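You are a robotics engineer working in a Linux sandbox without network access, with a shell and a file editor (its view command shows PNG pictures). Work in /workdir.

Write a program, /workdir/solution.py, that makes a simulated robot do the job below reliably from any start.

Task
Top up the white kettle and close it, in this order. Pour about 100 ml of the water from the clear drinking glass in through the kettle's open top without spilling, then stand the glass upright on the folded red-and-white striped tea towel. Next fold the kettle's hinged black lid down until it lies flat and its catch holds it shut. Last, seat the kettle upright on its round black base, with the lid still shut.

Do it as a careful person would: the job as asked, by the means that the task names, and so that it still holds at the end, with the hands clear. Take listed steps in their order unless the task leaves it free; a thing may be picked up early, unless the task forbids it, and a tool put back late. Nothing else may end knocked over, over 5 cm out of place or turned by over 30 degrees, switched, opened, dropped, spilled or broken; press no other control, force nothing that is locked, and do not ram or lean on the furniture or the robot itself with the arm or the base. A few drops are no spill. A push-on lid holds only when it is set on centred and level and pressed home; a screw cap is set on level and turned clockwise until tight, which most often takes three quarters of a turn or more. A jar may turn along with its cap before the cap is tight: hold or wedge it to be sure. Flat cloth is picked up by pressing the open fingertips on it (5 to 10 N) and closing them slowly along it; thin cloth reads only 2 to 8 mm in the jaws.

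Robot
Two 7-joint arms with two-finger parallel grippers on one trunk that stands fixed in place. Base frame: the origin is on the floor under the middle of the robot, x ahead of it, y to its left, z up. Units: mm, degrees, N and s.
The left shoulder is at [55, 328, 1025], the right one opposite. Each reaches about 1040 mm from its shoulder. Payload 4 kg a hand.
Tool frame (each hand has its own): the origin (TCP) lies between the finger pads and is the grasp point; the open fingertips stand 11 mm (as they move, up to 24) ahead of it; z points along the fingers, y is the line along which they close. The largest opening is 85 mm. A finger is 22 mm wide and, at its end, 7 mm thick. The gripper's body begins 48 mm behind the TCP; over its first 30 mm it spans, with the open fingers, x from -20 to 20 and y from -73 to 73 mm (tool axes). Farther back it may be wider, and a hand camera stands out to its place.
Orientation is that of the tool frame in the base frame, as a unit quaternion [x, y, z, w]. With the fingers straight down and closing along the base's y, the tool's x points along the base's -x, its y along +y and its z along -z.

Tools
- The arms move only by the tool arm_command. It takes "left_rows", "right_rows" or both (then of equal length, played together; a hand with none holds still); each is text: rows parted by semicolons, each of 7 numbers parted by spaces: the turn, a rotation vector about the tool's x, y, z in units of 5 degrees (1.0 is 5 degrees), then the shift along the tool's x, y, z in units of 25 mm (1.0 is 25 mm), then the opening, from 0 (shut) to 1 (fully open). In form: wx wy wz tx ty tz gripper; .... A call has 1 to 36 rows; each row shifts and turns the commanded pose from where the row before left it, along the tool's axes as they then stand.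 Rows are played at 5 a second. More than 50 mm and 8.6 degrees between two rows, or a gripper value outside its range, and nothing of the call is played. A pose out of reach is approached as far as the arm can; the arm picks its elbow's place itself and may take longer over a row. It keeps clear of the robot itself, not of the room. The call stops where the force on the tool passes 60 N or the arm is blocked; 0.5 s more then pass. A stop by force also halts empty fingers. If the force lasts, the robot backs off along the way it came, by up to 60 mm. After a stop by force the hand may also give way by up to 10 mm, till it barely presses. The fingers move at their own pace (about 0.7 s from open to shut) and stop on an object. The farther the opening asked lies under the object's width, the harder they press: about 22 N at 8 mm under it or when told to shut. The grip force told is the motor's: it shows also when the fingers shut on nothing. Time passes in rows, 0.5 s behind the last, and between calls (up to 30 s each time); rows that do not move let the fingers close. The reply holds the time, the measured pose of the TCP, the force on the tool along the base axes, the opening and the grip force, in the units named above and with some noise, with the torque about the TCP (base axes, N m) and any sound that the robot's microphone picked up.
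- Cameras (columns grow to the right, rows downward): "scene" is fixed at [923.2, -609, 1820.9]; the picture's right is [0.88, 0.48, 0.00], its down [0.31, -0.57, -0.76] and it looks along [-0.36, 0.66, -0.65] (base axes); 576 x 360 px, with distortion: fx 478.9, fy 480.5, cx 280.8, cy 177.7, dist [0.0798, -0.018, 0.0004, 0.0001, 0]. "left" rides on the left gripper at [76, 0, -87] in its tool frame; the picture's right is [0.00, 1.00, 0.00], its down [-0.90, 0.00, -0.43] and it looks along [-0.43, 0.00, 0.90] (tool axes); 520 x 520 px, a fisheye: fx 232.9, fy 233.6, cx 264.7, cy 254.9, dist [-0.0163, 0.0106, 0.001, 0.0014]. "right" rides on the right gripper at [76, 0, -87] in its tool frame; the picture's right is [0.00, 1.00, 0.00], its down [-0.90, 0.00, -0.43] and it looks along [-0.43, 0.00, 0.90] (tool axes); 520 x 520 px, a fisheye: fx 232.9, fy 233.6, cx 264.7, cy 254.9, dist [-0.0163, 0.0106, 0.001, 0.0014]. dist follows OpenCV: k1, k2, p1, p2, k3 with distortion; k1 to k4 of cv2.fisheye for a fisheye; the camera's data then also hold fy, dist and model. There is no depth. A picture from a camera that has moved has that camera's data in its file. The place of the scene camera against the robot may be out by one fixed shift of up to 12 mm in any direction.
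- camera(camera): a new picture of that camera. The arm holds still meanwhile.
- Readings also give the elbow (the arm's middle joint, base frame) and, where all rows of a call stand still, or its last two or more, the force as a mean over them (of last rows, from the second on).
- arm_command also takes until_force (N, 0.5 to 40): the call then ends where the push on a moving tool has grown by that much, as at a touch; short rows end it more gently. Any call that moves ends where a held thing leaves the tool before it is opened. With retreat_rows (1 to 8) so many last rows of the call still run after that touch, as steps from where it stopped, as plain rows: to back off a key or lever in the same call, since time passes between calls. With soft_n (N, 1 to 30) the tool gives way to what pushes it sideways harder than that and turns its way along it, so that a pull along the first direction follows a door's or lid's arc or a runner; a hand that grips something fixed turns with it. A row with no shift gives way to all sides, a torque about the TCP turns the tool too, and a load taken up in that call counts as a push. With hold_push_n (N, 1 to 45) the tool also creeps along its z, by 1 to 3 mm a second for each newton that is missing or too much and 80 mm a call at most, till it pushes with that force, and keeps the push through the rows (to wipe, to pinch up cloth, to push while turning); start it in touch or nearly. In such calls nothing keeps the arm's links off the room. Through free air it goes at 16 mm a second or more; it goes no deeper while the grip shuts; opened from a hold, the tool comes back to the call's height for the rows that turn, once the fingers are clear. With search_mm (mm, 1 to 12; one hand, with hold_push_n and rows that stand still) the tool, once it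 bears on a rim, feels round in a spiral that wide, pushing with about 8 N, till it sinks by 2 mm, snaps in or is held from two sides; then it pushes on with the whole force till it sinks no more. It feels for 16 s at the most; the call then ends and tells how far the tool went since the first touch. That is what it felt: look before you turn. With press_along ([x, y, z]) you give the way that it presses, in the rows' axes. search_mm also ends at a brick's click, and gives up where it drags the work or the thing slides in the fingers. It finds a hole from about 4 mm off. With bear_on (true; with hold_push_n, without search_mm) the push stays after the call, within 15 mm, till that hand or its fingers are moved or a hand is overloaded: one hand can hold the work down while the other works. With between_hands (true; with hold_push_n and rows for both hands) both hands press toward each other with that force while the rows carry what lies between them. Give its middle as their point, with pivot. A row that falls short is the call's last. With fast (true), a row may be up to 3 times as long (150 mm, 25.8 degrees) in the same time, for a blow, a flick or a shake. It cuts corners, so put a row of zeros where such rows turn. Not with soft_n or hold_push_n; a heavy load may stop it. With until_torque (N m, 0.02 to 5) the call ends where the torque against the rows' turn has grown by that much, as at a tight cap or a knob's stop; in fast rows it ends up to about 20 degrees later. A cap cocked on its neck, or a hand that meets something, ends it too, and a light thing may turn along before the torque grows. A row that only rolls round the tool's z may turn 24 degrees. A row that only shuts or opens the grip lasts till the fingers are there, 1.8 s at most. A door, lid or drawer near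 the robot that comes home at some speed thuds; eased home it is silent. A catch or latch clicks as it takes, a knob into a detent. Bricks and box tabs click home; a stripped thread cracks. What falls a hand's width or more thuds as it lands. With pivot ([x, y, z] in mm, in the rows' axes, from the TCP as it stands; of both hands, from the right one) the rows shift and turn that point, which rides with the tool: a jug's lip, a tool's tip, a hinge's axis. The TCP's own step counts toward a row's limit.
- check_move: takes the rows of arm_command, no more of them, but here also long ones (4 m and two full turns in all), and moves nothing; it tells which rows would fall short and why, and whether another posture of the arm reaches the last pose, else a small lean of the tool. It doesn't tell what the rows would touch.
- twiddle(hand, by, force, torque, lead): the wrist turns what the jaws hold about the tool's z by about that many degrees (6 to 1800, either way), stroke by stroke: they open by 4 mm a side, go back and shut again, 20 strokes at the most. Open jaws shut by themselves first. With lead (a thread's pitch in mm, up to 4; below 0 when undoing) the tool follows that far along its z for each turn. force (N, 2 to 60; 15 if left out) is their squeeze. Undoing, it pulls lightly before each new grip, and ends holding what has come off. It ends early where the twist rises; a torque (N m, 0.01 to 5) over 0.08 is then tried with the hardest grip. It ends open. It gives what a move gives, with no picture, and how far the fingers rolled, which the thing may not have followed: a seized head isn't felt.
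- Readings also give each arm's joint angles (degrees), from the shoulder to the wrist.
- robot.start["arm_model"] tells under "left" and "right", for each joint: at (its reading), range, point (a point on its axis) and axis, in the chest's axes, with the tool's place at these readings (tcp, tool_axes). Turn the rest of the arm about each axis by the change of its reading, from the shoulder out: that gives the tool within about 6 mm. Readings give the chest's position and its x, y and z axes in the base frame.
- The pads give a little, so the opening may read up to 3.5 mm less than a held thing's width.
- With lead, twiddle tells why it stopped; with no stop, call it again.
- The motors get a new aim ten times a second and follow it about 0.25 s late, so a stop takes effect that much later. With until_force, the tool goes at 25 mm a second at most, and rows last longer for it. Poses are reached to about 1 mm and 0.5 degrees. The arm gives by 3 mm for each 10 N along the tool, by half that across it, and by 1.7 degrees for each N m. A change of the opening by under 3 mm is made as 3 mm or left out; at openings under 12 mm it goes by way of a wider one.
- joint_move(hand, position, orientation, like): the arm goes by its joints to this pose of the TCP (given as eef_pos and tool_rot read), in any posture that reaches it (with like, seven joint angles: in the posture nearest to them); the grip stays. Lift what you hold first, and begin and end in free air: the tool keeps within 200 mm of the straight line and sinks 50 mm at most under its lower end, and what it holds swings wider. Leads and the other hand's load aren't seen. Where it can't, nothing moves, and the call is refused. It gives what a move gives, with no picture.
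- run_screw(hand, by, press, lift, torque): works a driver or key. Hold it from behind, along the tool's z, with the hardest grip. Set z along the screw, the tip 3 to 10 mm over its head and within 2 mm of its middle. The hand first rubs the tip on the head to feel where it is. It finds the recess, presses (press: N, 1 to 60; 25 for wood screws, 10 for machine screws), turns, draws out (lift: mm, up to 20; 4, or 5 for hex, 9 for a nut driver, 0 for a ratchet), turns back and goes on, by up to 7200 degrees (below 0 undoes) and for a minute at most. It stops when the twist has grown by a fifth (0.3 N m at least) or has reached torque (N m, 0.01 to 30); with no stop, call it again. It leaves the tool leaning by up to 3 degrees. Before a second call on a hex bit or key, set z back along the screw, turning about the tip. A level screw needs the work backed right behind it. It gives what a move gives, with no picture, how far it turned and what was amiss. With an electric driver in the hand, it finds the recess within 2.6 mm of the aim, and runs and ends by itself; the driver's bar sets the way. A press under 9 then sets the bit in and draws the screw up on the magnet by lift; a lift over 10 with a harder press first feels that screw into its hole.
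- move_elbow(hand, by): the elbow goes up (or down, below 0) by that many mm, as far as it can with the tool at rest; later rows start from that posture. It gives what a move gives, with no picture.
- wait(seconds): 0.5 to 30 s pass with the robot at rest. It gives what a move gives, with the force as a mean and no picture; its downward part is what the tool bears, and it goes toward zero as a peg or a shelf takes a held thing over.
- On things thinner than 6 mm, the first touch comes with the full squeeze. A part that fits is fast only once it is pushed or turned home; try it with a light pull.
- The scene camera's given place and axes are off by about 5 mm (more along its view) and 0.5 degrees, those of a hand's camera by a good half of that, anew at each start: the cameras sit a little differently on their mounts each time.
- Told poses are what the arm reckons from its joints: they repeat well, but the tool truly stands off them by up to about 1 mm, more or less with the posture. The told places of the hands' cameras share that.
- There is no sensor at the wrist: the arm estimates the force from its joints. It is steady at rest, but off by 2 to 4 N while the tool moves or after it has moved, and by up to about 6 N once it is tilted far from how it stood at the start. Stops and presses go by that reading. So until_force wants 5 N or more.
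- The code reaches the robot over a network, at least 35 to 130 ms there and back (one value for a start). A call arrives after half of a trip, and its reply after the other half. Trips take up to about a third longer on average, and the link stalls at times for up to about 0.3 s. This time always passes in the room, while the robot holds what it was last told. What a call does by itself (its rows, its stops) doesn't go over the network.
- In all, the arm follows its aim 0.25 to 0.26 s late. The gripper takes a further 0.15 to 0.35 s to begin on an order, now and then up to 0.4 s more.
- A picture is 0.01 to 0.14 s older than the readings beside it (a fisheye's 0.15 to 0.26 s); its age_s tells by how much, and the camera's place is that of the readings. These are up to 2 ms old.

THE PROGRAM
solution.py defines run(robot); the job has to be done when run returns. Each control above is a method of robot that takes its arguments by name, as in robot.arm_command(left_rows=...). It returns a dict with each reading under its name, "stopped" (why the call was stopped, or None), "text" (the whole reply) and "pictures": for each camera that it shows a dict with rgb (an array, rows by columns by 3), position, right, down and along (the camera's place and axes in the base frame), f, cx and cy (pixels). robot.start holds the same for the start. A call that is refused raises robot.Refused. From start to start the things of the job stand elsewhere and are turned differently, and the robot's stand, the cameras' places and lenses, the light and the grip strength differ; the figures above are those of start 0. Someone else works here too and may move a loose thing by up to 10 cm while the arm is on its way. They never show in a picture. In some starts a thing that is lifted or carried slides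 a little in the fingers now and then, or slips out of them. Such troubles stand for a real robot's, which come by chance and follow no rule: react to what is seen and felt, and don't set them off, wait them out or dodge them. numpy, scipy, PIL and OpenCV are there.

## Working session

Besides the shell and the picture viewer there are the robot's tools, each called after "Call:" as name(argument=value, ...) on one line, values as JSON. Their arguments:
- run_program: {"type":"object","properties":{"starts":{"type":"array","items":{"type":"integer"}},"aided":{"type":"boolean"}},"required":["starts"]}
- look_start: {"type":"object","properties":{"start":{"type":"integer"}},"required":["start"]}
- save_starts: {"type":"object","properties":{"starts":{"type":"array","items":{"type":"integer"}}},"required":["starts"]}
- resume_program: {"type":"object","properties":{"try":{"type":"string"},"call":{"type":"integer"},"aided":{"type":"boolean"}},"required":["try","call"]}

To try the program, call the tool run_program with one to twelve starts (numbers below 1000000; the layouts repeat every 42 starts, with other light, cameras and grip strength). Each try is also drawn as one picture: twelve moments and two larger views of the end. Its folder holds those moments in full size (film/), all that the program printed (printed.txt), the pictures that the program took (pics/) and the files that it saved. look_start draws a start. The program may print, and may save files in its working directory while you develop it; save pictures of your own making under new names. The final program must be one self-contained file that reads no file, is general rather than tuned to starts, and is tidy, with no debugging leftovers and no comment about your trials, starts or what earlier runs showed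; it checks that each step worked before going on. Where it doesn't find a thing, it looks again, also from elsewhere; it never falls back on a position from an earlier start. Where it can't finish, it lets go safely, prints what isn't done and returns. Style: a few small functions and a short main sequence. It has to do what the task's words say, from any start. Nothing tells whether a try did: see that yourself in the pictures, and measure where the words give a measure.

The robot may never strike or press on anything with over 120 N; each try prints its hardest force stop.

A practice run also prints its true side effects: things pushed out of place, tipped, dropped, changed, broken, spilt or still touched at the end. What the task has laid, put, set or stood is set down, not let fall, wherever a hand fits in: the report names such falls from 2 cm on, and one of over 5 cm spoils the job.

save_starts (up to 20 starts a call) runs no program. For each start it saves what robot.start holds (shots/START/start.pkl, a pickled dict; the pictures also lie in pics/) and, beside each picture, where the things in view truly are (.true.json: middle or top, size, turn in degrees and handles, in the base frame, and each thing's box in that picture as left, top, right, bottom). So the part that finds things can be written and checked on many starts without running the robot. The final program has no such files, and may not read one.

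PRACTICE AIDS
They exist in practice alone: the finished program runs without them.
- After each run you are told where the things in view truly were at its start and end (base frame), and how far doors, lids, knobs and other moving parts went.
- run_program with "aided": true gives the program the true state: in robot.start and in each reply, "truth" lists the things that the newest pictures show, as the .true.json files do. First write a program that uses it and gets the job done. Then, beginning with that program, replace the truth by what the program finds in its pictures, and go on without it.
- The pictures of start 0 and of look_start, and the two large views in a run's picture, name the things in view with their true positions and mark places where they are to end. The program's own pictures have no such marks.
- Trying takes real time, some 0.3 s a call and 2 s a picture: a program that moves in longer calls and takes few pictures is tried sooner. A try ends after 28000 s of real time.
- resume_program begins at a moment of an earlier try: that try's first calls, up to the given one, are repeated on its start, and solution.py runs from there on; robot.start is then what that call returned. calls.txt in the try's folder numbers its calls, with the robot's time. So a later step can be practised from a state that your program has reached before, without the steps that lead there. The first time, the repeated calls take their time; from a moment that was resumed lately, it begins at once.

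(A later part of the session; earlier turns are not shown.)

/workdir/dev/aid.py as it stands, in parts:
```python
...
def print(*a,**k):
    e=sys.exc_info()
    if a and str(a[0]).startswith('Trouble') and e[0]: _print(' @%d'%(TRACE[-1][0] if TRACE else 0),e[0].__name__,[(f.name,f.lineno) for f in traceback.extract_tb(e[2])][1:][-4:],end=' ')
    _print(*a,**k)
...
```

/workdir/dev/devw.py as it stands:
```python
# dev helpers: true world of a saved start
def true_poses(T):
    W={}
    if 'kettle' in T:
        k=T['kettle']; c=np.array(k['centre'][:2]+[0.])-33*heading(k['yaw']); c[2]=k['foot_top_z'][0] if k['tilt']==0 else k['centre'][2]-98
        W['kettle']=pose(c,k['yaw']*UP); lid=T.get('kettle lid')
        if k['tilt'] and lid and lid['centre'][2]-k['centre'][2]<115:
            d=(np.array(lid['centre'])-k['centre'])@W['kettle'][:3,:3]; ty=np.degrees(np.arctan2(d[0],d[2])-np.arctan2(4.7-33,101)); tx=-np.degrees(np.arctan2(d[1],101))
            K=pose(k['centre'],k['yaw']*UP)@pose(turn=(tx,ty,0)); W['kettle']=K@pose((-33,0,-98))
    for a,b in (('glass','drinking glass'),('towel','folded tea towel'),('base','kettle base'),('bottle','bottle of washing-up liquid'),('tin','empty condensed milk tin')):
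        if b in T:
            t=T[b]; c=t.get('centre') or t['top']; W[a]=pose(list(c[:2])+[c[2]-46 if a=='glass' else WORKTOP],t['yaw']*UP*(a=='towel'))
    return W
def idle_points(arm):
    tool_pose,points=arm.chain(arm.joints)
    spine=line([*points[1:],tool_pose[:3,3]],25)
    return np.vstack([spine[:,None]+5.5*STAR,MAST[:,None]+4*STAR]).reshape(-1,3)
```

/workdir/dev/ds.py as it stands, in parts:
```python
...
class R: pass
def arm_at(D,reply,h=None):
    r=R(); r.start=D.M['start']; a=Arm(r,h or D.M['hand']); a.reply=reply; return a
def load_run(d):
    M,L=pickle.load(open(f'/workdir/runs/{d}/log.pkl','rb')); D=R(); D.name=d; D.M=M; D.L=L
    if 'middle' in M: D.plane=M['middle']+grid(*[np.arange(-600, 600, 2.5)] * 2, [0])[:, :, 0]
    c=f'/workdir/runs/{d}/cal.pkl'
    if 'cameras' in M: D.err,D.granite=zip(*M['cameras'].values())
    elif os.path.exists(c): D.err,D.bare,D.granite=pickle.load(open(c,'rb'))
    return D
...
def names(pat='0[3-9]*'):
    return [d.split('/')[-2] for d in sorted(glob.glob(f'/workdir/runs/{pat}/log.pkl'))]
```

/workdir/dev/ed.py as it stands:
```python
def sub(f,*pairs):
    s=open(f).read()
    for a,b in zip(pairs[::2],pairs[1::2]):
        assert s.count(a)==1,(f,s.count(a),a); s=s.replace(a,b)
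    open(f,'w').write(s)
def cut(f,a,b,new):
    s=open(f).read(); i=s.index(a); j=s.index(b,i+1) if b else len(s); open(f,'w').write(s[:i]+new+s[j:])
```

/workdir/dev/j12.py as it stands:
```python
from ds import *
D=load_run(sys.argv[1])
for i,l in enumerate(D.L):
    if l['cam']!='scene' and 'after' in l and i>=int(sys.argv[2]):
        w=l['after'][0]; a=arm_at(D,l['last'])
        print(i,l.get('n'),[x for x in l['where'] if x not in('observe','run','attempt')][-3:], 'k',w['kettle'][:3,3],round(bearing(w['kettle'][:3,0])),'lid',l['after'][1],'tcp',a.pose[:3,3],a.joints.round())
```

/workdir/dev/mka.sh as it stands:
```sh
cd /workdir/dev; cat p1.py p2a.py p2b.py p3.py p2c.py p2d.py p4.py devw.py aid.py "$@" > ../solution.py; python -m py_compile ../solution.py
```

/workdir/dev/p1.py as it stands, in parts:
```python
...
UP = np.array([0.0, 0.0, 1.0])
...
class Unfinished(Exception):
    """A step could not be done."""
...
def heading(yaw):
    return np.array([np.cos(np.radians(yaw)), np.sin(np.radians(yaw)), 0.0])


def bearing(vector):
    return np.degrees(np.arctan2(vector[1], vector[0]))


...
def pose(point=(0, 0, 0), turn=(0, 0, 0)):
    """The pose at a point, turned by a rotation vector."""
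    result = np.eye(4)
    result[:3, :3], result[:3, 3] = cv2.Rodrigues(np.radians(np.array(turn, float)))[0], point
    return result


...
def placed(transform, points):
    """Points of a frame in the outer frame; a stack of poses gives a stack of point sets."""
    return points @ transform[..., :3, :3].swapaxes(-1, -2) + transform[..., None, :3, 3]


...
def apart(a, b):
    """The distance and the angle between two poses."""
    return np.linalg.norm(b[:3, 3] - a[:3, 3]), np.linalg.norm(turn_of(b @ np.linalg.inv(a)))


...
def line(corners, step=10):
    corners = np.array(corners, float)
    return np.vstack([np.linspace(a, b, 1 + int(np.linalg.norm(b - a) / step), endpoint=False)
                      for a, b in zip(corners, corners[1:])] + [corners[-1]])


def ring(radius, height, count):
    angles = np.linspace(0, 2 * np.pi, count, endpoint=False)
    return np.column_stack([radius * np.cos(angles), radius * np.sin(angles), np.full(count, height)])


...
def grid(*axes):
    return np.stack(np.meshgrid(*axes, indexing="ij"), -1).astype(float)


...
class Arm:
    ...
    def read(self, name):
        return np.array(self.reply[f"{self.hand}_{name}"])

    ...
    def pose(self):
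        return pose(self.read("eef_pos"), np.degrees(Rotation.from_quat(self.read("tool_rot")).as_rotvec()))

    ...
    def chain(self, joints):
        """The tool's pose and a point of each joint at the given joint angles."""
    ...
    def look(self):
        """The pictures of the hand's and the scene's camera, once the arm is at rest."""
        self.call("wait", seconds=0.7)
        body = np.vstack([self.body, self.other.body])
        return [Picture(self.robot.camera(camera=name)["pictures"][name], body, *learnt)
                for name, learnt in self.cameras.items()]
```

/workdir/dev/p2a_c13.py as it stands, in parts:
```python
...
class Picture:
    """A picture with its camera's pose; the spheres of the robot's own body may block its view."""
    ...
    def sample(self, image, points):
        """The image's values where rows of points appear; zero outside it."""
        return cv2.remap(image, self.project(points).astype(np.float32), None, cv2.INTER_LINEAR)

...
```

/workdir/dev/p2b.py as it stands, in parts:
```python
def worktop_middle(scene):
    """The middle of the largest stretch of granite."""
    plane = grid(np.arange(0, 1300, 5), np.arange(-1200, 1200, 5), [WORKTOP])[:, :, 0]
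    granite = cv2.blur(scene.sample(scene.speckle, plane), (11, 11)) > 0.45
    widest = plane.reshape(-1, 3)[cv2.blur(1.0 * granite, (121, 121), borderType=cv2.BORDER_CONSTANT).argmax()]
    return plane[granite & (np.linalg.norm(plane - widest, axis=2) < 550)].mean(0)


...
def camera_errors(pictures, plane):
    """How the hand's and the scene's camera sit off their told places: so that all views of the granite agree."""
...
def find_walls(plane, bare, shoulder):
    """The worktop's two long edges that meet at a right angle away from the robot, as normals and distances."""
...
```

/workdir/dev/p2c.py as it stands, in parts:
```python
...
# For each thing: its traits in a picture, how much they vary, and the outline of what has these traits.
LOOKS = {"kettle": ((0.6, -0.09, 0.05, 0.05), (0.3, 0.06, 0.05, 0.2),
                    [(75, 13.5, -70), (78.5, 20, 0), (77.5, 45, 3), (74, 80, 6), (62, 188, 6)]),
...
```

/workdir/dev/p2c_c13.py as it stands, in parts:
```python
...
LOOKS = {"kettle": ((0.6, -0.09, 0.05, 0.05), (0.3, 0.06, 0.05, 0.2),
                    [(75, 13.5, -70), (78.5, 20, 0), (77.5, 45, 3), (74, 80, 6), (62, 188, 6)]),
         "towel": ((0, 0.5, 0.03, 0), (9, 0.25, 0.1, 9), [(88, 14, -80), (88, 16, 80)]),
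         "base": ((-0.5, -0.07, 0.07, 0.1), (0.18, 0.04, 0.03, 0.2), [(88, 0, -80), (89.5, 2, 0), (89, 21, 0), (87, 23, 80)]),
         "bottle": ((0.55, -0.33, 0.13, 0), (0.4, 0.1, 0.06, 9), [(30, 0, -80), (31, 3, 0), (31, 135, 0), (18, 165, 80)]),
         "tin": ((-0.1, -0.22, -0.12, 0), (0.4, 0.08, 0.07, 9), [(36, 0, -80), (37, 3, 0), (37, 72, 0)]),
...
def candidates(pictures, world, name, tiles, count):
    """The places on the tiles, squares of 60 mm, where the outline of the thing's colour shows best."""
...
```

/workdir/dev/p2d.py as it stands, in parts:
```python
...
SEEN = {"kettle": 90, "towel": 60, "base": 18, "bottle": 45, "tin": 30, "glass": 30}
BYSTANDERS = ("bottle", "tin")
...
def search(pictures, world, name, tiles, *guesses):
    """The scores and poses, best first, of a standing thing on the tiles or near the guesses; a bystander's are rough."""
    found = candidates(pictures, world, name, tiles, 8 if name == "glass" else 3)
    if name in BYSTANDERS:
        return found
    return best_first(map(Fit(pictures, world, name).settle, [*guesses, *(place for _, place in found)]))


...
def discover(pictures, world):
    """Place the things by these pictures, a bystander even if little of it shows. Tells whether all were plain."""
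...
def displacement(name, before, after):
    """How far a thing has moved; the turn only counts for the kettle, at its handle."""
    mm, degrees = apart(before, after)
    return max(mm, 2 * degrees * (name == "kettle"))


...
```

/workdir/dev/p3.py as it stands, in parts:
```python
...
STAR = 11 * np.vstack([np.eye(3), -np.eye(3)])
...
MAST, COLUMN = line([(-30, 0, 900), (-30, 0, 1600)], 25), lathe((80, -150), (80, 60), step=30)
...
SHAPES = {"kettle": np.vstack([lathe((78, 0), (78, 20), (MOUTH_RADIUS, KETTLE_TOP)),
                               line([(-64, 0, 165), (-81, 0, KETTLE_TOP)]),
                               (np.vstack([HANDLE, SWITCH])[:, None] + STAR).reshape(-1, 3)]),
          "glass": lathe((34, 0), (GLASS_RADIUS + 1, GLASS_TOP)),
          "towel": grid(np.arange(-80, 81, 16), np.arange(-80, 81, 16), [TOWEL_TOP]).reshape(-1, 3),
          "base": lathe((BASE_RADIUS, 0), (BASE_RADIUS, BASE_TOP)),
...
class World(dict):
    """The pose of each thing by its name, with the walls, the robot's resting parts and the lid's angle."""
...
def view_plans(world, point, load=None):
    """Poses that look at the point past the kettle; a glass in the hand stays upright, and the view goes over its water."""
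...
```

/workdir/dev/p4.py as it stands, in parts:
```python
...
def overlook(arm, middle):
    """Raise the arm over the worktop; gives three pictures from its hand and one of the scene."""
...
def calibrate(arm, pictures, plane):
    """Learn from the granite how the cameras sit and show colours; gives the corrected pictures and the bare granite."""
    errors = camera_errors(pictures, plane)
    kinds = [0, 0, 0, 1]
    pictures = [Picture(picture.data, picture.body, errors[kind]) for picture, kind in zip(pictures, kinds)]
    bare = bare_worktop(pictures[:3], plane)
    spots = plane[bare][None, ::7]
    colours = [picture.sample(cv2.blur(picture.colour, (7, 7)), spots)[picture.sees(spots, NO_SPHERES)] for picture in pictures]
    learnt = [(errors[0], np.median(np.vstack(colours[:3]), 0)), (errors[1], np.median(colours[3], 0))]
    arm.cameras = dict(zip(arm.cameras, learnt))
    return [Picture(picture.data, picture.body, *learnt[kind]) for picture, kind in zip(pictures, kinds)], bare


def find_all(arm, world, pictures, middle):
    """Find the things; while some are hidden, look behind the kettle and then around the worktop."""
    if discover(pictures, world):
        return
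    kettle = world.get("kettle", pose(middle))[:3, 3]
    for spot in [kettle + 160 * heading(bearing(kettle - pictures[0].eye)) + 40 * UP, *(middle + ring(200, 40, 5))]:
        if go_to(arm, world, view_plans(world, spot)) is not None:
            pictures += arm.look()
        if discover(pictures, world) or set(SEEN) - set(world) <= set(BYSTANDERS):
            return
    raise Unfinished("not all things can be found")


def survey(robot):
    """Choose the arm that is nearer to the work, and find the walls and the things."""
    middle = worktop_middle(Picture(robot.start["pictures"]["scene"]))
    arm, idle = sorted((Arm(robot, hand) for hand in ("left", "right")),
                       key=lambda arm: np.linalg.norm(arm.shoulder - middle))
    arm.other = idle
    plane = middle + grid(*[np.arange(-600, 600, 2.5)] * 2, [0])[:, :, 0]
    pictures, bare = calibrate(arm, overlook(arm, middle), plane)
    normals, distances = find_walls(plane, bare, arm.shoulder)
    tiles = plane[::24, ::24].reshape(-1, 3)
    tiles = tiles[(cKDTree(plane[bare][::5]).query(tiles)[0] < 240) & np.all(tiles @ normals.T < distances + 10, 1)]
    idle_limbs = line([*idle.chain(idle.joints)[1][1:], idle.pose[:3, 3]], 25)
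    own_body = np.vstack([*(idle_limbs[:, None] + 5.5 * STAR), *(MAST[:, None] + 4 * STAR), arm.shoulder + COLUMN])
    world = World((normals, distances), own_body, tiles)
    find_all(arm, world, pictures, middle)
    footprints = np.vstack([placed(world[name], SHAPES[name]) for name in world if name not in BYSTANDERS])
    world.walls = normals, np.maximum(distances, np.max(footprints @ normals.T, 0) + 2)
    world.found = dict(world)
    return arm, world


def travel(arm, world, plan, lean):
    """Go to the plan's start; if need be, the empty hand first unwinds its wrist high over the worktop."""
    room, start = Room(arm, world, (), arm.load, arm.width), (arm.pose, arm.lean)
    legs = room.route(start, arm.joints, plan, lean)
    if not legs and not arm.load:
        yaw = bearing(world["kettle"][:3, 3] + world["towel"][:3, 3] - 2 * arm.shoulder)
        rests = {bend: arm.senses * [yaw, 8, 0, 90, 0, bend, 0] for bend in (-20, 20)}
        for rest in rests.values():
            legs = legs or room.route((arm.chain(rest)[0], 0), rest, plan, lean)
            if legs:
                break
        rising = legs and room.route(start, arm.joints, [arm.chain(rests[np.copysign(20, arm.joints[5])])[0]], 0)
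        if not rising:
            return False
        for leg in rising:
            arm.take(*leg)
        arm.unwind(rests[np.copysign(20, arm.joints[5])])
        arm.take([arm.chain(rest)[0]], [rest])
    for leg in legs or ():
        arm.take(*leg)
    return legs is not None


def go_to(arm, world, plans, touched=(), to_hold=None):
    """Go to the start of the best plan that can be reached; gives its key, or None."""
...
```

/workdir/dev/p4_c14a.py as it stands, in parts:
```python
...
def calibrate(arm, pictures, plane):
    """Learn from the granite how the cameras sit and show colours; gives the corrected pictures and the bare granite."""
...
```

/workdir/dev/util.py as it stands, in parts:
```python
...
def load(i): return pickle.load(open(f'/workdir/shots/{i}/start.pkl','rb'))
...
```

View /workdir/dev/v.png

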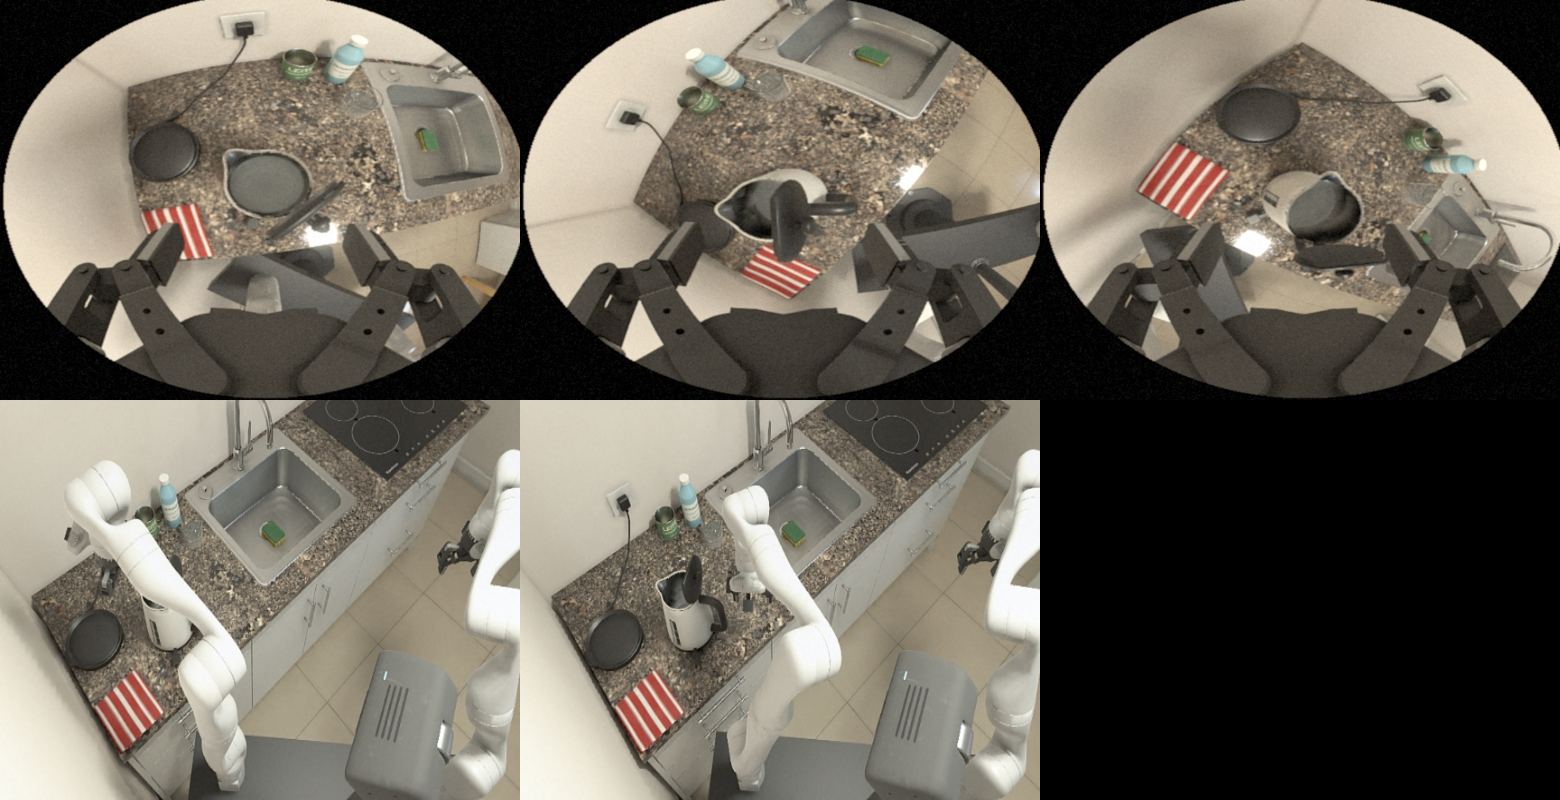

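```bash
cd /workdir/dev; cat > j20.py <<'E'
from ds import *
import gc,os
os.makedirs('/tmp/ov',exist_ok=True)
for n in names('0[5-9]*'):
    try: D=load_run(n)
    except Exception: continue
    if not D.L or 'overlook' not in D.L[0]['where'] or len(D.L)<6: continue
    r=R(); r.start=D.M['start']; middle=worktop_middle(Picture(r.start['pictures']['scene']))
    hand=D.L[0]['cam']; a=Arm(r,hand); o=Arm(r,'right' if hand=='left' else 'left')
    body=lambda i: np.vstack([arm_at(D,D.L[i]['last'],h).body for h in('left','right')])
    middle=D.M.get('middle',middle)
    plane = middle + grid(*[np.arange(-600, 600, 2.5)] * 2, [0])[:, :, 0]
    pictures,bare=calibrate(a,[Picture(D.L[i]['pic'],body(i)) for i in(0,2,4,5)],plane)
    walls=find_walls(plane, bare, a.shoulder)
    world=D.M.get('world') or dict(kettle=pose((400.7,562.5,910),-100*UP),glass=pose((715,531,910)),towel=pose((156,651,910),-43*UP),base=pose((343,811,910)),bottle=pose((797,629,910)),tin=pose((742,714,910)))
    if 'world' not in D.M and n!='082_start21002': print('skip',n); continue
    P=[(p.data,p.body,*a.cameras[c]) for p,c in zip(pictures,[hand]*3+['scene'])]+[(r.start['pictures']['scene'],np.vstack([a.body,o.body]),*a.cameras['scene'])]
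    pickle.dump(dict(n=n,P=P,middle=middle,bare=bare,walls=walls,world=world,shoulder=a.shoulder),open(f'/tmp/ov/{n}.pkl','wb'))
    del D; gc.collect()
E
timeout 570 python j20.py; ls /tmp/ov | wc -l
```

```text
skip 062_start8414
102
```

```bash
cd /workdir/dev; cat > j21.py <<'E'
from ds import *
out=[]
fs=sorted(glob.glob('/tmp/ov/*.pkl'))[int(sys.argv[1])::2]
for f in fs:
    d=pickle.load(open(f,'rb')); P=[Picture(*p) for p in d['P']]; bare=d['bare']; normals,distances=d['walls']
    plane=d['middle'] + grid(*[np.arange(-600, 600, 2.5)] * 2, [0])[:, :, 0]
    t=plane[::24, ::24].reshape(-1, 3); t0=t[(cKDTree(plane[bare][::5]).query(t)[0] < 240) & np.all(t @ normals.T < distances + 10, 1)]
    near=np.min(plane[bare]@normals.T,0); t1=t0[np.all(t0@normals.T>near-30,1)]
    row=dict(n=d['n'],tiles=(len(t0),len(t1)),near=distances-near,slack=np.min([d['world'][k][:3,3]@normals.T-near for k in d['world']],0))
    w=World(d['walls'],np.zeros((1,3)),t0)
    for name in ('kettle','towel','base','glass'):
        T=d['world'][name]; rk=[]
        for ps,tt in ((P[:4],t0),(P[:4],t1),(P,t1)):
            c=candidates(ps,w,name,tt,14); k=next((i for i,(s,p) in enumerate(c) if apart(p,T)[0]<30),99)
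            rk.append(k)
        row[name]=rk; w[name]=T
    print(row['n'],row['tiles'],row['near'].round(),row['slack'].round(),*[(k[0],row[k]) for k in('kettle','towel','base','glass') if max(row[k])>0],flush=True)
E
(timeout 570 python j21.py 0 > o1.txt & timeout 570 python j21.py 1 > o2.txt; wait); cat o1.txt o2.txt | sort | sed 's/_start/_/' | cut -c1-130
```

```text
053_6300 (241, 187) [981. 645.] [403. 100.]
053_6302 (211, 161) [881. 660.] [313. 119.] ('k', [1, 1, 1])
053_6306 (235, 187) [944. 641.] [383. 113.]
053_6308 (225, 180) [870. 643.] [311. 112.]
053_6310 (222, 168) [834. 639.] [277. 137.] ('k', [0, 0, 1])
053_6311 (230, 182) [950. 635.] [401.  91.]
053_6317 (225, 168) [836. 637.] [282. 129.]
053_6322 (241, 181) [1003.  644.] [445.  98.]
053_6326 (226, 168) [828. 637.] [277. 152.]
053_6336 (223, 160) [804. 631.] [251.  58.]
053_6338 (243, 187) [1004.  639.] [408. 132.]
053_6341 (225, 165) [890. 631.] [345.  64.]
054_6302 (211, 168) [953. 661.] [382. 119.] ('k', [1, 1, 1])
054_6310 (222, 166) [831. 639.] [273. 135.] ('k', [0, 0, 2])
054_6322 (234, 174) [976. 628.] [429.  94.]
054_8401 (218, 168) [853. 644.] [307. 147.]
054_8403 (224, 176) [895. 639.] [341. 147.]
054_8404 (255, 199) [965. 645.] [353. 141.]
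054_8405 (225, 165) [874. 630.] [325. 124.]
054_8407 (240, 176) [907. 635.] [350. 100.]
054_8415 (240, 183) [981. 635.] [433. 167.]
054_8417 (210, 154) [783. 644.] [229. 137.]
054_8426 (231, 177) [935. 634.] [385. 150.]
054_8436 (228, 183) [950. 638.] [398.  57.]
062_8400 (254, 254) [931. 965.] [356. 422.]
062_8406 (225, 177) [937. 633.] [376. 104.]
062_8408 (225, 165) [882. 632.] [331. 108.]
062_8409 (210, 154) [830. 634.] [234. 142.]
062_8411 (243, 187) [954. 640.] [405.  89.]
062_8412 (218, 165) [879. 645.] [325.  92.]
062_8413 (217, 172) [871. 644.] [321. 142.]
062_8416 (239, 176) [925. 632.] [376. 126.]
062_8418 (240, 187) [929. 639.] [376.  50.]
062_8419 (227, 182) [891. 642.] [307. 116.]
062_8420 (225, 165) [863. 641.] [316.  54.]
064_8412 (218, 165) [879. 642.] [325.  92.]
064_8414 (222, 165) [876. 635.] [321.  49.] ('g', [1, 1, 0])
064_8421 (219, 165) [881. 635.] [282. 162.]
064_8423 (234, 189) [895. 640.] [346.  57.]
064_8424 (240, 176) [910. 637.] [355. 134.]
064_8425 (225, 165) [886. 636.] [314.  78.]
064_8427 (225, 180) [888. 640.] [310. 102.]
064_8428 (232, 184) [951. 641.] [396. 140.]
064_8429 (216, 165) [875. 634.] [272. 141.]
064_8432 (251, 193) [956. 642.] [406. 163.]
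064_8435 (225, 180) [837. 638.] [251. 122.]
064_8441 (228, 176) [919. 637.] [366.  67.]
067_8402 (221, 171) [924. 640.] [366. 107.] ('k', [1, 1, 0])
067_8410 (223, 155) [796. 640.] [244. 139.]
067_8422 (232, 178) [990. 637.] [441.  95.]
067_8430 (214, 165) [860. 633.] [315. 126.]
067_8431 (238, 176) [905. 635.] [355. 139.]
067_8433 (210, 165) [878. 631.] [303.  94.]
067_8434 (212, 159) [857. 643.] [301. 147.]
067_8437 (223, 175) [912. 635.] [345.  54.]
067_8438 (224, 176) [924. 640.] [329. 129.]
067_8439 (216, 165) [855. 637.] [278.  66.]
067_8440 (224, 165) [860. 642.] [311. 120.]
067_8451 (225, 170) [859. 642.] [266. 150.]
073_12629 (210, 165) [880. 632.] [279. 141.]
073_16801 (216, 156) [886. 631.] [335. 133.]
073_16805 (229, 169) [887. 636.] [331. 128.]
073_16817 (220, 152) [753. 638.] [199. 126.]
073_16822 (240, 180) [988. 633.] [440.  93.]
073_16829 (239, 176) [903. 636.] [301. 143.]
073_16836 (216, 144) [739. 636.] [185.  64.]
080_16827 (247, 204) [978. 638.] [401.  92.]
080_20003 (224, 176) [941. 635.] [386.  86.]
080_20019 (243, 192) [950. 637.] [374. 101.]
080_20025 (251, 187) [952. 635.] [376.  95.]
080_20028 (219, 155) [774. 636.] [216.  57.]
080_20030 (225, 185) [977. 630.] [386. 126.]
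080_20040 (243, 187) [978. 636.] [415. 108.] ('g', [0, 0, 1])
080_20041 (238, 190) [953. 639.] [399. 105.]
080_20060 (223, 168) [825. 645.] [268. 156.]
080_20091 (242, 183) [1014.  640.] [463. 175.]
080_20114 (237, 186) [960. 639.] [364. 133.]
080_20115 (240, 192) [898. 638.] [320.  68.]
081_16827 (245, 203) [973. 635.] [400. 100.] ('t', [99, 99, 0])
081_21001 (240, 192) [946. 639.] [395. 133.]
081_21011 (240, 176) [920. 635.] [365.  87.]
081_21018 (223, 175) [894. 632.] [345.  46.]
081_21021 (224, 176) [949. 638.] [350. 165.]
081_21023 (240, 192) [950. 638.] [395.  52.]
081_21024 (255, 187) [958. 640.] [406. 140.]
081_21027 (240, 177) [949. 637.] [378. 107.]
081_21037 (240, 192) [944. 640.] [377.  58.]
081_21038 (228, 176) [917. 631.] [331. 127.]
081_21039 (239, 191) [934. 637.] [354.  66.]
081_21040 (239, 187) [957. 641.] [416. 117.]
082_21000 (239, 176) [934. 637.] [360.  94.]
082_21002 (236, 189) [1009.  647.] [442. 109.] ('k', [5, 3, 2])
082_21003 (223, 175) [939. 636.] [386. 149.]
082_21004 (223, 175) [934. 639.] [319. 138.]
082_21005 (250, 199) [961. 641.] [406. 133.]
082_21006 (237, 189) [948. 639.] [388. 114.]
082_21007 (240, 192) [924. 637.] [373. 107.]
082_21008 (250, 202) [962. 632.] [415. 104.]
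082_21009 (242, 187) [964. 640.] [366. 144.]
082_21010 (229, 182) [952. 638.] [396. 138.] ('k', [0, 0, 1])
082_21021 (224, 176) [946. 638.] [350. 165.]
082_21063 (227, 179) [945. 639.] [345. 162.]
```

```bash
cd /workdir/dev; cat > j22.py <<'E'
from ds import *
fs=[f for f in sorted(glob.glob('/tmp/ov/*.pkl')) if int(f.split('start')[1][:-4])%42 in (2,10,15,22,36,17,9,27)]
V=[((0.6, -0.09, 0.05, 0.05), (0.3, 0.06, 0.05, 0.2)),((0.5, -0.09, 0.05, 0.05), (0.4, 0.06, 0.05, 0.2)),((0.45, -0.09, 0.05, 0.05), (0.5, 0.05, 0.05, 0.2)),((0.45, -0.09, 0.05, 0.05), (0.5, 0.06, 0.05, 0.3)),((0.35, -0.09, 0.05, 0.05), (0.35, 0.06, 0.05, 0.3))]
for f in fs[int(sys.argv[1])::2]:
    d=pickle.load(open(f,'rb')); P=[Picture(*p) for p in d['P']]; bare=d['bare']; normals,distances=d['walls']
    plane=d['middle'] + grid(*[np.arange(-600, 600, 2.5)] * 2, [0])[:, :, 0]
    t=plane[::24, ::24].reshape(-1, 3); t0=t[(cKDTree(plane[bare][::5]).query(t)[0] < 240) & np.all(t @ normals.T < distances + 10, 1)]
    near=np.min(plane[bare]@normals.T,0); t1=t0[np.all(t0@normals.T>near,1)]
    w=World(d['walls'],np.zeros((1,3)),t0); T=d['world']['kettle']; o=[]
    for v in V:
        LOOKS['kettle']=(*v,LOOKS['kettle'][2])
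        c=candidates(P,w,'kettle',t1,10); k=next((i for i,(s,p) in enumerate(c) if apart(p,T)[0]<30),99)
        o.append((k,round(c[k][0]) if k<99 else 0,round(max(s for s,p in c if apart(p,T)[0]>30))))
    p=P[4]; K=T; pts=placed(K,ring(72,90,24)); vis=np.sum((pts-p.eye)*(pts-K[:3,3])*[1,1,0],1)<-8000
    print(d['n'],o,np.median(p.sample(p.traits,pts[vis][None])[0],0).round(2).tolist(),flush=True)
E
(timeout 570 python j22.py 0 > o1.txt & timeout 570 python j22.py 1 > o2.txt; wait); cat o1.txt o2.txt | sort | sed 's/_start/_/; s/0000[0-9]*//g; s/9999[0-9]*//g' | cut -c1-150
```

```text
053_6302 [(1, 60, 71), (0, 86, 66), (0, 90, 62), (0, 142, 55), (0, 133, 60)] [0.15, -0.06, 0.04, 0.11]
053_6317 [(0, 249, 60), (0, 257, 54), (0, 259, 52), (0, 278, 56), (0, 235, 48)] [0.68, -0.1, 0.06, 0.05]
053_6336 [(0, 162, 102), (0, 179, 93), (0, 183, 86), (0, 201, 88), (0, 180, 71)] [0.4, -0.08, 0.01, 0.08]Traceback (most recent call last):
  File "/workdir/dev/j22.py", line 15, in <module>
    print(d['n'],o,np.median(p.sample(p.traits,pts[vis][None])[0],0).round(2).tolist(),flush=True)
                             ~~~~~~~~^^^^^^^^^^^^^^^^^^^^^^^^^
  File "<string>", line 43, in sample
cv2.error: OpenCV(4.12.0) /io/opencv/modules/imgproc/src/imgwarp.cpp:1703: error: (-215:Assertion failed) !_map1.empty() in function 'remap'

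Traceback (most recent call last):
  File "/workdir/dev/j22.py", line 15, in <module>
    print(d['n'],o,np.median(p.sample(p.traits,pts[vis][None])[0],0).round(2).tolist(),flush=True)
                             ~~~~~~~~^^^^^^^^^^^^^^^^^^^^^^^^^
  File "<string>", line 43, in sample
cv2.error: OpenCV(4.12.0) /io/opencv/modules/imgproc/src/imgwarp.cpp:1703: error: (-215:Assertion failed) !_map1.empty() in function 'remap'
```

```bash
cd /workdir/dev; python - <<'E'
from ed import sub
sub('j22.py',"    print(d['n'],o,np.median(p.sample(p.traits,pts[vis][None])[0],0).round(2).tolist(),flush=True)","    print(d['n'],*o,flush=True)",
"((0.5, -0.09, 0.05, 0.05), (0.4, 0.06, 0.05, 0.2)),((0.45, -0.09, 0.05, 0.05), (0.5, 0.05, 0.05, 0.2)),","((0.5, -0.08, 0.04, 0.05), (0.45, 0.06, 0.05, 0.3)),((0.45, -0.08, 0.04, 0.05), (0.45, 0.05, 0.04, 0.4)),")
E
(timeout 570 python j22.py 0 > o1.txt & timeout 570 python j22.py 1 > o2.txt; wait); cat o1.txt o2.txt | sort | sed 's/_start/_/' | cut -c1-150
```

```text
053_6302 (1, 60, 71) (0, 142, 64) (0, 144, 56) (0, 142, 55) (0, 133, 60)
053_6310 (1, 113, 127) (0, 218, 127) (0, 224, 122) (0, 246, 138) (0, 232, 119)
053_6317 (0, 249, 60) (0, 268, 60) (0, 258, 60) (0, 278, 56) (0, 235, 48)
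053_6322 (0, 238, 43) (0, 261, 75) (0, 248, 78) (0, 262, 75) (0, 216, 78)
053_6336 (0, 162, 102) (0, 208, 103) (0, 207, 99) (0, 201, 88) (0, 180, 71)
054_6302 (1, 59, 68) (0, 142, 61) (0, 145, 56) (0, 140, 53) (0, 131, 56)
054_6310 (1, 113, 138) (0, 218, 128) (0, 223, 125) (0, 247, 138) (0, 233, 124)
054_6322 (0, 228, 47) (0, 251, 78) (0, 238, 79) (0, 254, 78) (0, 207, 81)
054_8415 (0, 146, 85) (0, 159, 93) (0, 148, 95) (0, 167, 94) (0, 125, 93)
054_8417 (0, 238, 44) (0, 264, 42) (0, 262, 42) (0, 262, 43) (0, 219, 43)
054_8436 (0, 179, 101) (0, 273, 98) (0, 266, 94) (0, 298, 101) (0, 277, 100)
062_8409 (0, 141, 68) (0, 180, 111) (0, 180, 116) (0, 169, 106) (0, 148, 101)
064_8427 (0, 156, 69) (0, 179, 71) (0, 176, 68) (0, 173, 58) (0, 154, 47)
067_8402 (0, 60, 52) (0, 168, 81) (0, 170, 81) (0, 185, 72) (0, 176, 74)
067_8410 (0, 170, 100) (0, 211, 91) (0, 203, 78) (0, 211, 88) (0, 182, 52)
067_8422 (0, 204, 41) (0, 221, 52) (0, 208, 59) (0, 229, 56) (0, 187, 54)
067_8451 (0, 136, 96) (0, 172, 92) (0, 166, 101) (0, 161, 94) (0, 136, 90)
073_16817 (0, 262, 41) (0, 317, 58) (0, 310, 56) (0, 328, 63) (0, 286, 60)
073_16822 (0, 178, 63) (0, 200, 68) (0, 194, 72) (0, 201, 68) (0, 162, 64)
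073_16836 (0, 185, 52) (0, 220, 43) (0, 213, 55) (0, 221, 43) (0, 191, 45)
080_16827 (0, 157, 52) (0, 195, 68) (0, 193, 70) (0, 184, 60) (0, 158, 61)
080_20019 (0, 191, 82) (0, 214, 90) (0, 206, 91) (0, 206, 86) (0, 177, 84)
080_20028 (0, 178, 47) (0, 226, 67) (0, 227, 67) (0, 225, 73) (0, 201, 60)
080_20091 (0, 149, 74) (0, 187, 73) (0, 193, 79) (0, 181, 73) (0, 148, 74)
081_16827 (0, 153, 49) (0, 189, 64) (0, 189, 68) (0, 178, 59) (0, 153, 60)
081_21027 (0, 203, 80) (0, 227, 87) (0, 213, 91) (0, 217, 91) (0, 188, 87)
082_21002 (2, 44, 74) (0, 131, 69) (0, 131, 77) (0, 153, 75) (0, 139, 77)
082_21009 (0, 139, 77) (0, 190, 109) (0, 183, 115) (0, 188, 111) (0, 157, 102)
082_21010 (1, 128, 136) (0, 164, 128) (0, 167, 116) (0, 164, 129) (0, 147, 122)
```

```bash
cd /workdir/dev; cp p2c.py p2c_c14a.py; python - <<'E'
from ed import sub,cut
sub('p2c.py','"kettle": ((0.6, -0.09, 0.05, 0.05), (0.3, 0.06, 0.05, 0.2),','"kettle": ((0.45, -0.09, 0.05, 0.05), (0.5, 0.06, 0.05, 0.3),')
cut('p4.py','def find_all(','def travel(','''def find_all(arm, world, pictures, middle):
    """Find the things; while some are hidden, look behind the kettle and around the worktop, above an unseen kettle."""
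    if discover(pictures, world):
        return
    kettle = world.get("kettle", pose(middle))[:3, 3]
    for spot in [kettle + 160 * heading(bearing(kettle - pictures[0].eye)), *(middle + ring(200, 0, 5))]:
        if go_to(arm, world, view_plans(world, spot + (40 if "kettle" in world else 260) * UP)) is not None:
            pictures += arm.look()
        if discover(pictures, world) or set(SEEN) - set(world) <= set(BYSTANDERS):
            return
    raise Unfinished("not all things can be found")


def survey(robot):
    """Choose the arm that is nearer to the work, and find the walls and the things."""
    arms = [Arm(robot, hand) for hand in ("left", "right")]
    first = Picture(robot.start["pictures"]["scene"], np.vstack([arm.body for arm in arms]))
    middle = worktop_middle(first)
    arm, idle = sorted(arms, key=lambda arm: np.linalg.norm(arm.shoulder - middle))
    arm.other = idle
    plane = middle + grid(*[np.arange(-600, 600, 2.5)] * 2, [0])[:, :, 0]
    pictures, bare = calibrate(arm, [*overlook(arm, middle), first], plane)
    normals, distances = find_walls(plane, bare, arm.shoulder)
    idle_limbs = line([*idle.chain(idle.joints)[1][1:], idle.pose[:3, 3]], 25)
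    own_body = np.vstack([*(idle_limbs[:, None] + 5.5 * STAR), *(MAST[:, None] + 4 * STAR), arm.shoulder + COLUMN])
    world = World((normals, distances), own_body, worktop_tiles(plane, bare, normals, distances))
    find_all(arm, world, pictures, middle)
    footprints = np.vstack([placed(world[name], SHAPES[name]) for name in world if name not in BYSTANDERS])
    world.walls = normals, np.maximum(distances, np.max(footprints @ normals.T, 0) + 2)
    world.found = dict(world)
    return arm, world


''')
sub('p4.py','    kinds = [0, 0, 0, 1]\n','    kinds = [0, 0, 0, 1, 1]\n','    errors = camera_errors(pictures, plane)\n','    errors = camera_errors(pictures[:4], plane)\n')
s=open('p2b.py').read() if False else None
E
grep -n "def find_walls" p2a.py p2b.py; tail -3 p2b.py; cat >> p2b.py <<'E'


def worktop_tiles(plane, bare, normals, distances):
    """The middles of squares of 60 mm that cover the worktop near its bare granite."""
    tiles, granite = plane[::24, ::24].reshape(-1, 3), plane[bare][::5]
    within = (np.min(granite @ normals.T, 0) - 30 < tiles @ normals.T) & (tiles @ normals.T < distances + 10)
    return tiles[within.all(1) & (cKDTree(granite).query(tiles)[0] < 240)]
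E
head -3 p3.py
cat > j23.py <<'E'
from ds import *
for f in sorted(glob.glob('/tmp/ov/*.pkl'))[int(sys.argv[1])::2]:
    d=pickle.load(open(f,'rb')); P=[Picture(*p) for p in d['P']]
    plane=d['middle'] + grid(*[np.arange(-600, 600, 2.5)] * 2, [0])[:, :, 0]
    w=World(d['walls'],np.zeros((1,3)),worktop_tiles(plane,d['bare'],*d['walls'])); o=[]
    for name,least in SEEN.items():
        found=search(P,w,name,w.tiles); s,p=found[0]
        if s>(2 if name in BYSTANDERS else least): w[name]=p
        e=displacement(name,p,d['world'][name]) if name in d['world'] else -1
        other=max([x for x,q in found if apart(p,q)[0]>30],default=0)
        if s<least or e>(15 if name in BYSTANDERS else 6) or other>0.6*s: o.append((name,round(s),round(other),round(e)))
    print(d['n'],*o,flush=True)
E
nohup sh -c "python j23.py 0 > o1.txt 2>&1 & python j23.py 1 > o2.txt 2>&1; wait" >/dev/null 2>&1 & sleep 560; cat o1.txt o2.txt | wc -l;  cat o1.txt o2.txt | grep "(" | sort
```

```text
p2b.py:65:def find_walls(plane, bare, shoulder):
    corner = np.argmax(length + np.roll(length, 180))
    walls = [wall for wall in (corner, corner - 180) if length[wall] > 20]
    return normals[walls], distance[walls]

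# ---------------------------------------------------------------- the things

91
053_start6336 ('tin', 23, -1, 0)
054_start8417 ('tin', 28, 0, 0)
054_start8436 ('glass', 83, 52, 0)
062_start8416 ('tin', -5, -8, 10)
062_start8419 ('tin', 23, 0, 0)
064_start8424 ('tin', 1, -2, 0)
064_start8432 ('tin', 10, -5, 10)
064_start8441 ('glass', 145, 115, 0)
067_start8422 ('tin', 10, -8, 0)
067_start8430 ('tin', 23, 5, 0)
067_start8431 ('tin', 22, 18, 0)
067_start8433 ('tin', 12, -3, 0)
073_start12629 ('tin', 1, -2, 0)
073_start16817 ('tin', 30, 9, 36)
073_start16822 ('tin', 27, 4, 0)
073_start16829 ('tin', 25, -1, 0) ('glass', 219, 153, 0)
080_start20019 ('tin', 8, 6, 51)
080_start20025 ('tin', 11, 1, 0)
080_start20028 ('tin', 24, 5, 0)
081_start21024 ('tin', 10, 2, 0)
081_start21027 ('tin', 6, 5, 0)
```

```bash
cd /workdir/dev; sleep 75; cat o1.txt o2.txt | wc -l;  cat o1.txt o2.txt | grep "^082.*(" | sort; python j12.py 082_start21005 60 | cut -c1-150; python j12.py 082_start21000 56 | cut -c1-150; sh mka.sh
```

```text
102
082_start21002 ('glass', 140, 9, 7)
082_start21003 ('tin', 28, -1, 10)
082_start21007 ('tin', 9, 0, 0)
082_start21010 ('bottle', 176, 106, 0)
60 265 ['best_side', 'arrange_kettle', 'approach'] k [860.   84.4 910. ] 180 lid 82.0 tcp [ 686.7   62.7 1040.1] [ 82.  68.  92.  82. -38.  41. -36.]
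62 287 ['shut_lid', 'best_side', 'arrange_kettle'] k [864.3  89.5 910. ] 138 lid 82.0 tcp [ 722.6  191.5 1040.6] [  55.   60.   94.  108. -120.   73. 
64 293 ['best_side', 'arrange_kettle', 'approach'] k [864.6  90.5 910. ] 138 lid 82.0 tcp [ 638.9  215.5 1089.4] [  67.   29.   86.  119. -106.   46. 
66 298 ['best_side', 'arrange_kettle', 'approach'] k [864.2  90.9 910. ] 138 lid 82.0 tcp [ 720.8  190.5 1039.8] [  52.   38.   67.  109. -116.   42. 
68 309 ['shut_lid', 'best_side', 'arrange_kettle'] k [864.4  91.6 910. ] 123 lid 82.0 tcp [ 751.4  223.8 1039.9] [  31.   40.   57.   98. -107.   60. 
70 322 ['shut_lid', 'approach'] k [864.5  92.2 910. ] 123 lid 82.0 tcp [ 623.5  189.3 1319. ] [21.  2.  6. 78.  3. 44. -4.]
72 326 ['shut_lid', 'approach'] k [864.5  92.2 910. ] 123 lid 82.0 tcp [ 703.3  172.  1261.4] [15. 13.  0. 76.  5. 36. -6.]
74 332 ['shut_lid'] k [864.5  92.2 910. ] 123 lid 0 tcp [ 839.2   61.8 1197. ] [ 24.  38.   5.  48.   8.  40. -14.]
76 342 ['seat_kettle', 'inspect', 'approach'] k [864.5  92.2 910. ] 123 lid 0 tcp [ 717.7  253.  1090. ] [  23.   24.    0.   98.   81.   36. -104.]
78 348 ['hook_kettle', 'inspect', 'approach'] k [862.2  91.2 910. ] 122 lid 0 tcp [ 723.7   41.1 1059.9] [ 42.  40.   1.  70.  60.  55. -91.]
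80 366 ['carry_kettle', 'hook_kettle', 'approach'] k [862.6  91.5 910. ] 123 lid 0 tcp [ 749.5  168.3 1029.3] [  62.   56.   47.   88. -108.  -39.   -
82 376 ['seat_kettle', 'carry_kettle', 'hook_kettle'] k [ 840.1   44.8 1016.6] 116 lid 0 tcp [ 782.8  159.4 1125.7] [  59.   52.   46.   76. -113.  -4
84 382 ['carry_kettle', 'lower_kettle', 'approach'] k [ 927.9  330.5 1015.6] 133 lid 0 tcp [ 844.   417.6 1135.9] [  41.   62.   69.   67. -149.  -32.
86 386 ['seat_kettle', 'carry_kettle', 'lower_kettle'] k [934.1 331.6 940.6] 138 lid 0 tcp [ 845.7  414.  1063.9] [  40.   66.   65.   68. -149.  -31.
88 391 ['seat_kettle', 'carry_kettle', 'unhook'] k [936.5 328.8 930.7] 138 lid 0 tcp [ 843.8  414.9 1048.1] [  41.   67.   65.   70. -148.  -29.   34.
90 397 ['seat_kettle', 'carry_kettle', 'unhook'] k [933.2 326.4 927.3] 134 lid 0 tcp [ 804.8  373.7 1045.3] [  50.   68.   70.   80. -148.  -25.   26.
92 405 ['seat_kettle', 'inspect', 'approach'] k [931.7 325.6 924.3] 132 lid 0 tcp [ 818.4  230.  1077.1] [  24.   48.   -2.   52. -122.  -64.   95.]
94 408 ['seat_kettle'] k [931.7 325.6 924.3] 132 lid 0 tcp [ 818.4  229.9 1077.1] [  24.   48.   -2.   52. -122.  -64.   95.]
56 245 ['shut_lid', 'approach'] k [805.6 141.9 910. ] 76 lid 82.0 tcp [ 630.2  216.5 1319.7] [ 24.   5.   0.  75.  32.  53. -39.]
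58 249 ['shut_lid', 'approach'] k [805.6 141.9 910. ] 76 lid 82.0 tcp [ 712.5  228.8 1261.9] [ 19.  14.   2.  74.  28.  42. -36.]
60 255 ['shut_lid'] k [805.3 140.9 910. ] 76 lid 0 tcp [ 758.3  124.9 1196.7] [ 32.  27.   9.  68.  35.  42. -50.]
62 265 ['seat_kettle', 'inspect', 'approach'] k [805.3 140.9 910. ] 76 lid 0 tcp [ 734.8  276.2 1090. ] [ -14.   28.  -40.  100.   98.   36. -101.]
64 274 ['hook_kettle', 'inspect', 'approach'] k [805.4 141.4 910. ] 76 lid 0 tcp [ 657.2  114.8 1060.5] [  36.   24.   -1.   99.   74.   39. -102.]
66 285 ['carry_kettle', 'hook_kettle', 'approach'] k [805.7 140.3 910. ] 77 lid 0 tcp [ 781.6  276.3 1029.9] [ -3.  39.  -1. 110.  21. -50. -60.]
68 295 ['seat_kettle', 'carry_kettle', 'hook_kettle'] k [ 757.2  119.7 1009.7] 68 lid 0 tcp [ 800.5  244.4 1125.7] [  2.  32.   0. 104.  17. -41. -62.
70 308 ['carry_kettle', 'lower_kettle', 'approach'] k [ 935.3  323.1 1002.2] 129 lid 0 tcp [ 863.7  411.8 1133.1] [  43.   71.   87.   66.  -10.   25.
72 312 ['seat_kettle', 'carry_kettle', 'lower_kettle'] k [949.7 306.1 948.2] 128 lid 0 tcp [ 866.9  407.2 1066.8] [  43.   74.   84.   70.  -15.   21.
74 316 ['seat_kettle', 'carry_kettle', 'lower_kettle'] k [959.8 318.1 932.4] 127 lid 0 tcp [ 887.3  411.7 1063. ] [  40.   75.   83.   64.  -13.   24.
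76 320 ['seat_kettle', 'carry_kettle', 'lower_kettle'] k [970.2 306.1 933.8] 127 lid 0 tcp [ 896.6  401.1 1062.8] [  39.   76.   83.   60.  -13.   27.
78 325 ['seat_kettle', 'carry_kettle', 'unhook'] k [984.6 293.2 935.1] 129 lid 0 tcp [ 901.8  392.3 1054.5] [  39.   77.   84.   60.  -14.   27. -112.
80 331 ['seat_kettle', 'carry_kettle', 'unhook'] k [987.6 291.6 933.3] 127 lid 0 tcp [ 857.7  359.1 1045.1] [  49.   77.   84.   77.  -17.   12. -112.
82 343 ['seat_kettle', 'inspect', 'approach'] k [987.9 291.4 930.4] 126 lid 0 tcp [ 857.4  216.6 1083.7] [ 23.  48.   2.  50.  51.  54. -73.]
84 346 ['seat_kettle'] k [987.9 291.4 930.4] 126 lid 0 tcp [ 857.4  216.6 1083.6] [ 23.  48.   2.  50.  51.  54. -73.]
86 354 ['best_side', 'arrange_kettle', 'approach'] k [987.9 291.8 931.4] 127 lid 0 tcp [ 853.8  372.2 1049. ] [   6.   40.   -1.   83.  101.   26. -11
88 365 ['carry_kettle', 'best_side', 'arrange_kettle'] k [989.1 292.9 927.8] 141 lid 0 tcp [ 835.3  332.4 1048.3] [  15.   44.   -2.   74.   83.   47.
90 372 ['hook_kettle', 'inspect', 'approach'] k [988.2 293.5 929.7] 141 lid 0 tcp [ 859.5  218.6 1078.3] [ 22.  49.  -1.  50.  54.  55. -74.]
92 394 ['carry_kettle', 'hook_kettle', 'approach'] k [989.1 293.4 933.2] 142 lid 0 tcp [ 846.1  328.4 1036.9] [  45.   71.   60.   62. -140.  -43.   2
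94 404 ['seat_kettle', 'carry_kettle', 'unhook'] k [995.9 292.9 938.6] 139 lid 0 tcp [ 888.2  378.5 1045.4] [  36.   73.   59.   53. -141.  -43.   24.
96 410 ['seat_kettle', 'carry_kettle', 'unhook'] k [982.8 289.7 931.9] 138 lid 0 tcp [ 850.7  332.5 1032.6] [  45.   72.   63.   64. -140.  -39.   15.
98 421 ['seat_kettle', 'inspect', 'approach'] k [982.3 289.7 929.3] 137 lid 0 tcp [ 853.5  214.4 1082.3] [  22.   48.   -1.   51. -126.  -55.  105.]
100 424 ['seat_kettle'] k [982.3 289.7 929.3] 137 lid 0 tcp [ 853.5  214.4 1082.2] [  22.   48.   -1.   51. -126.  -55.  105.]
```

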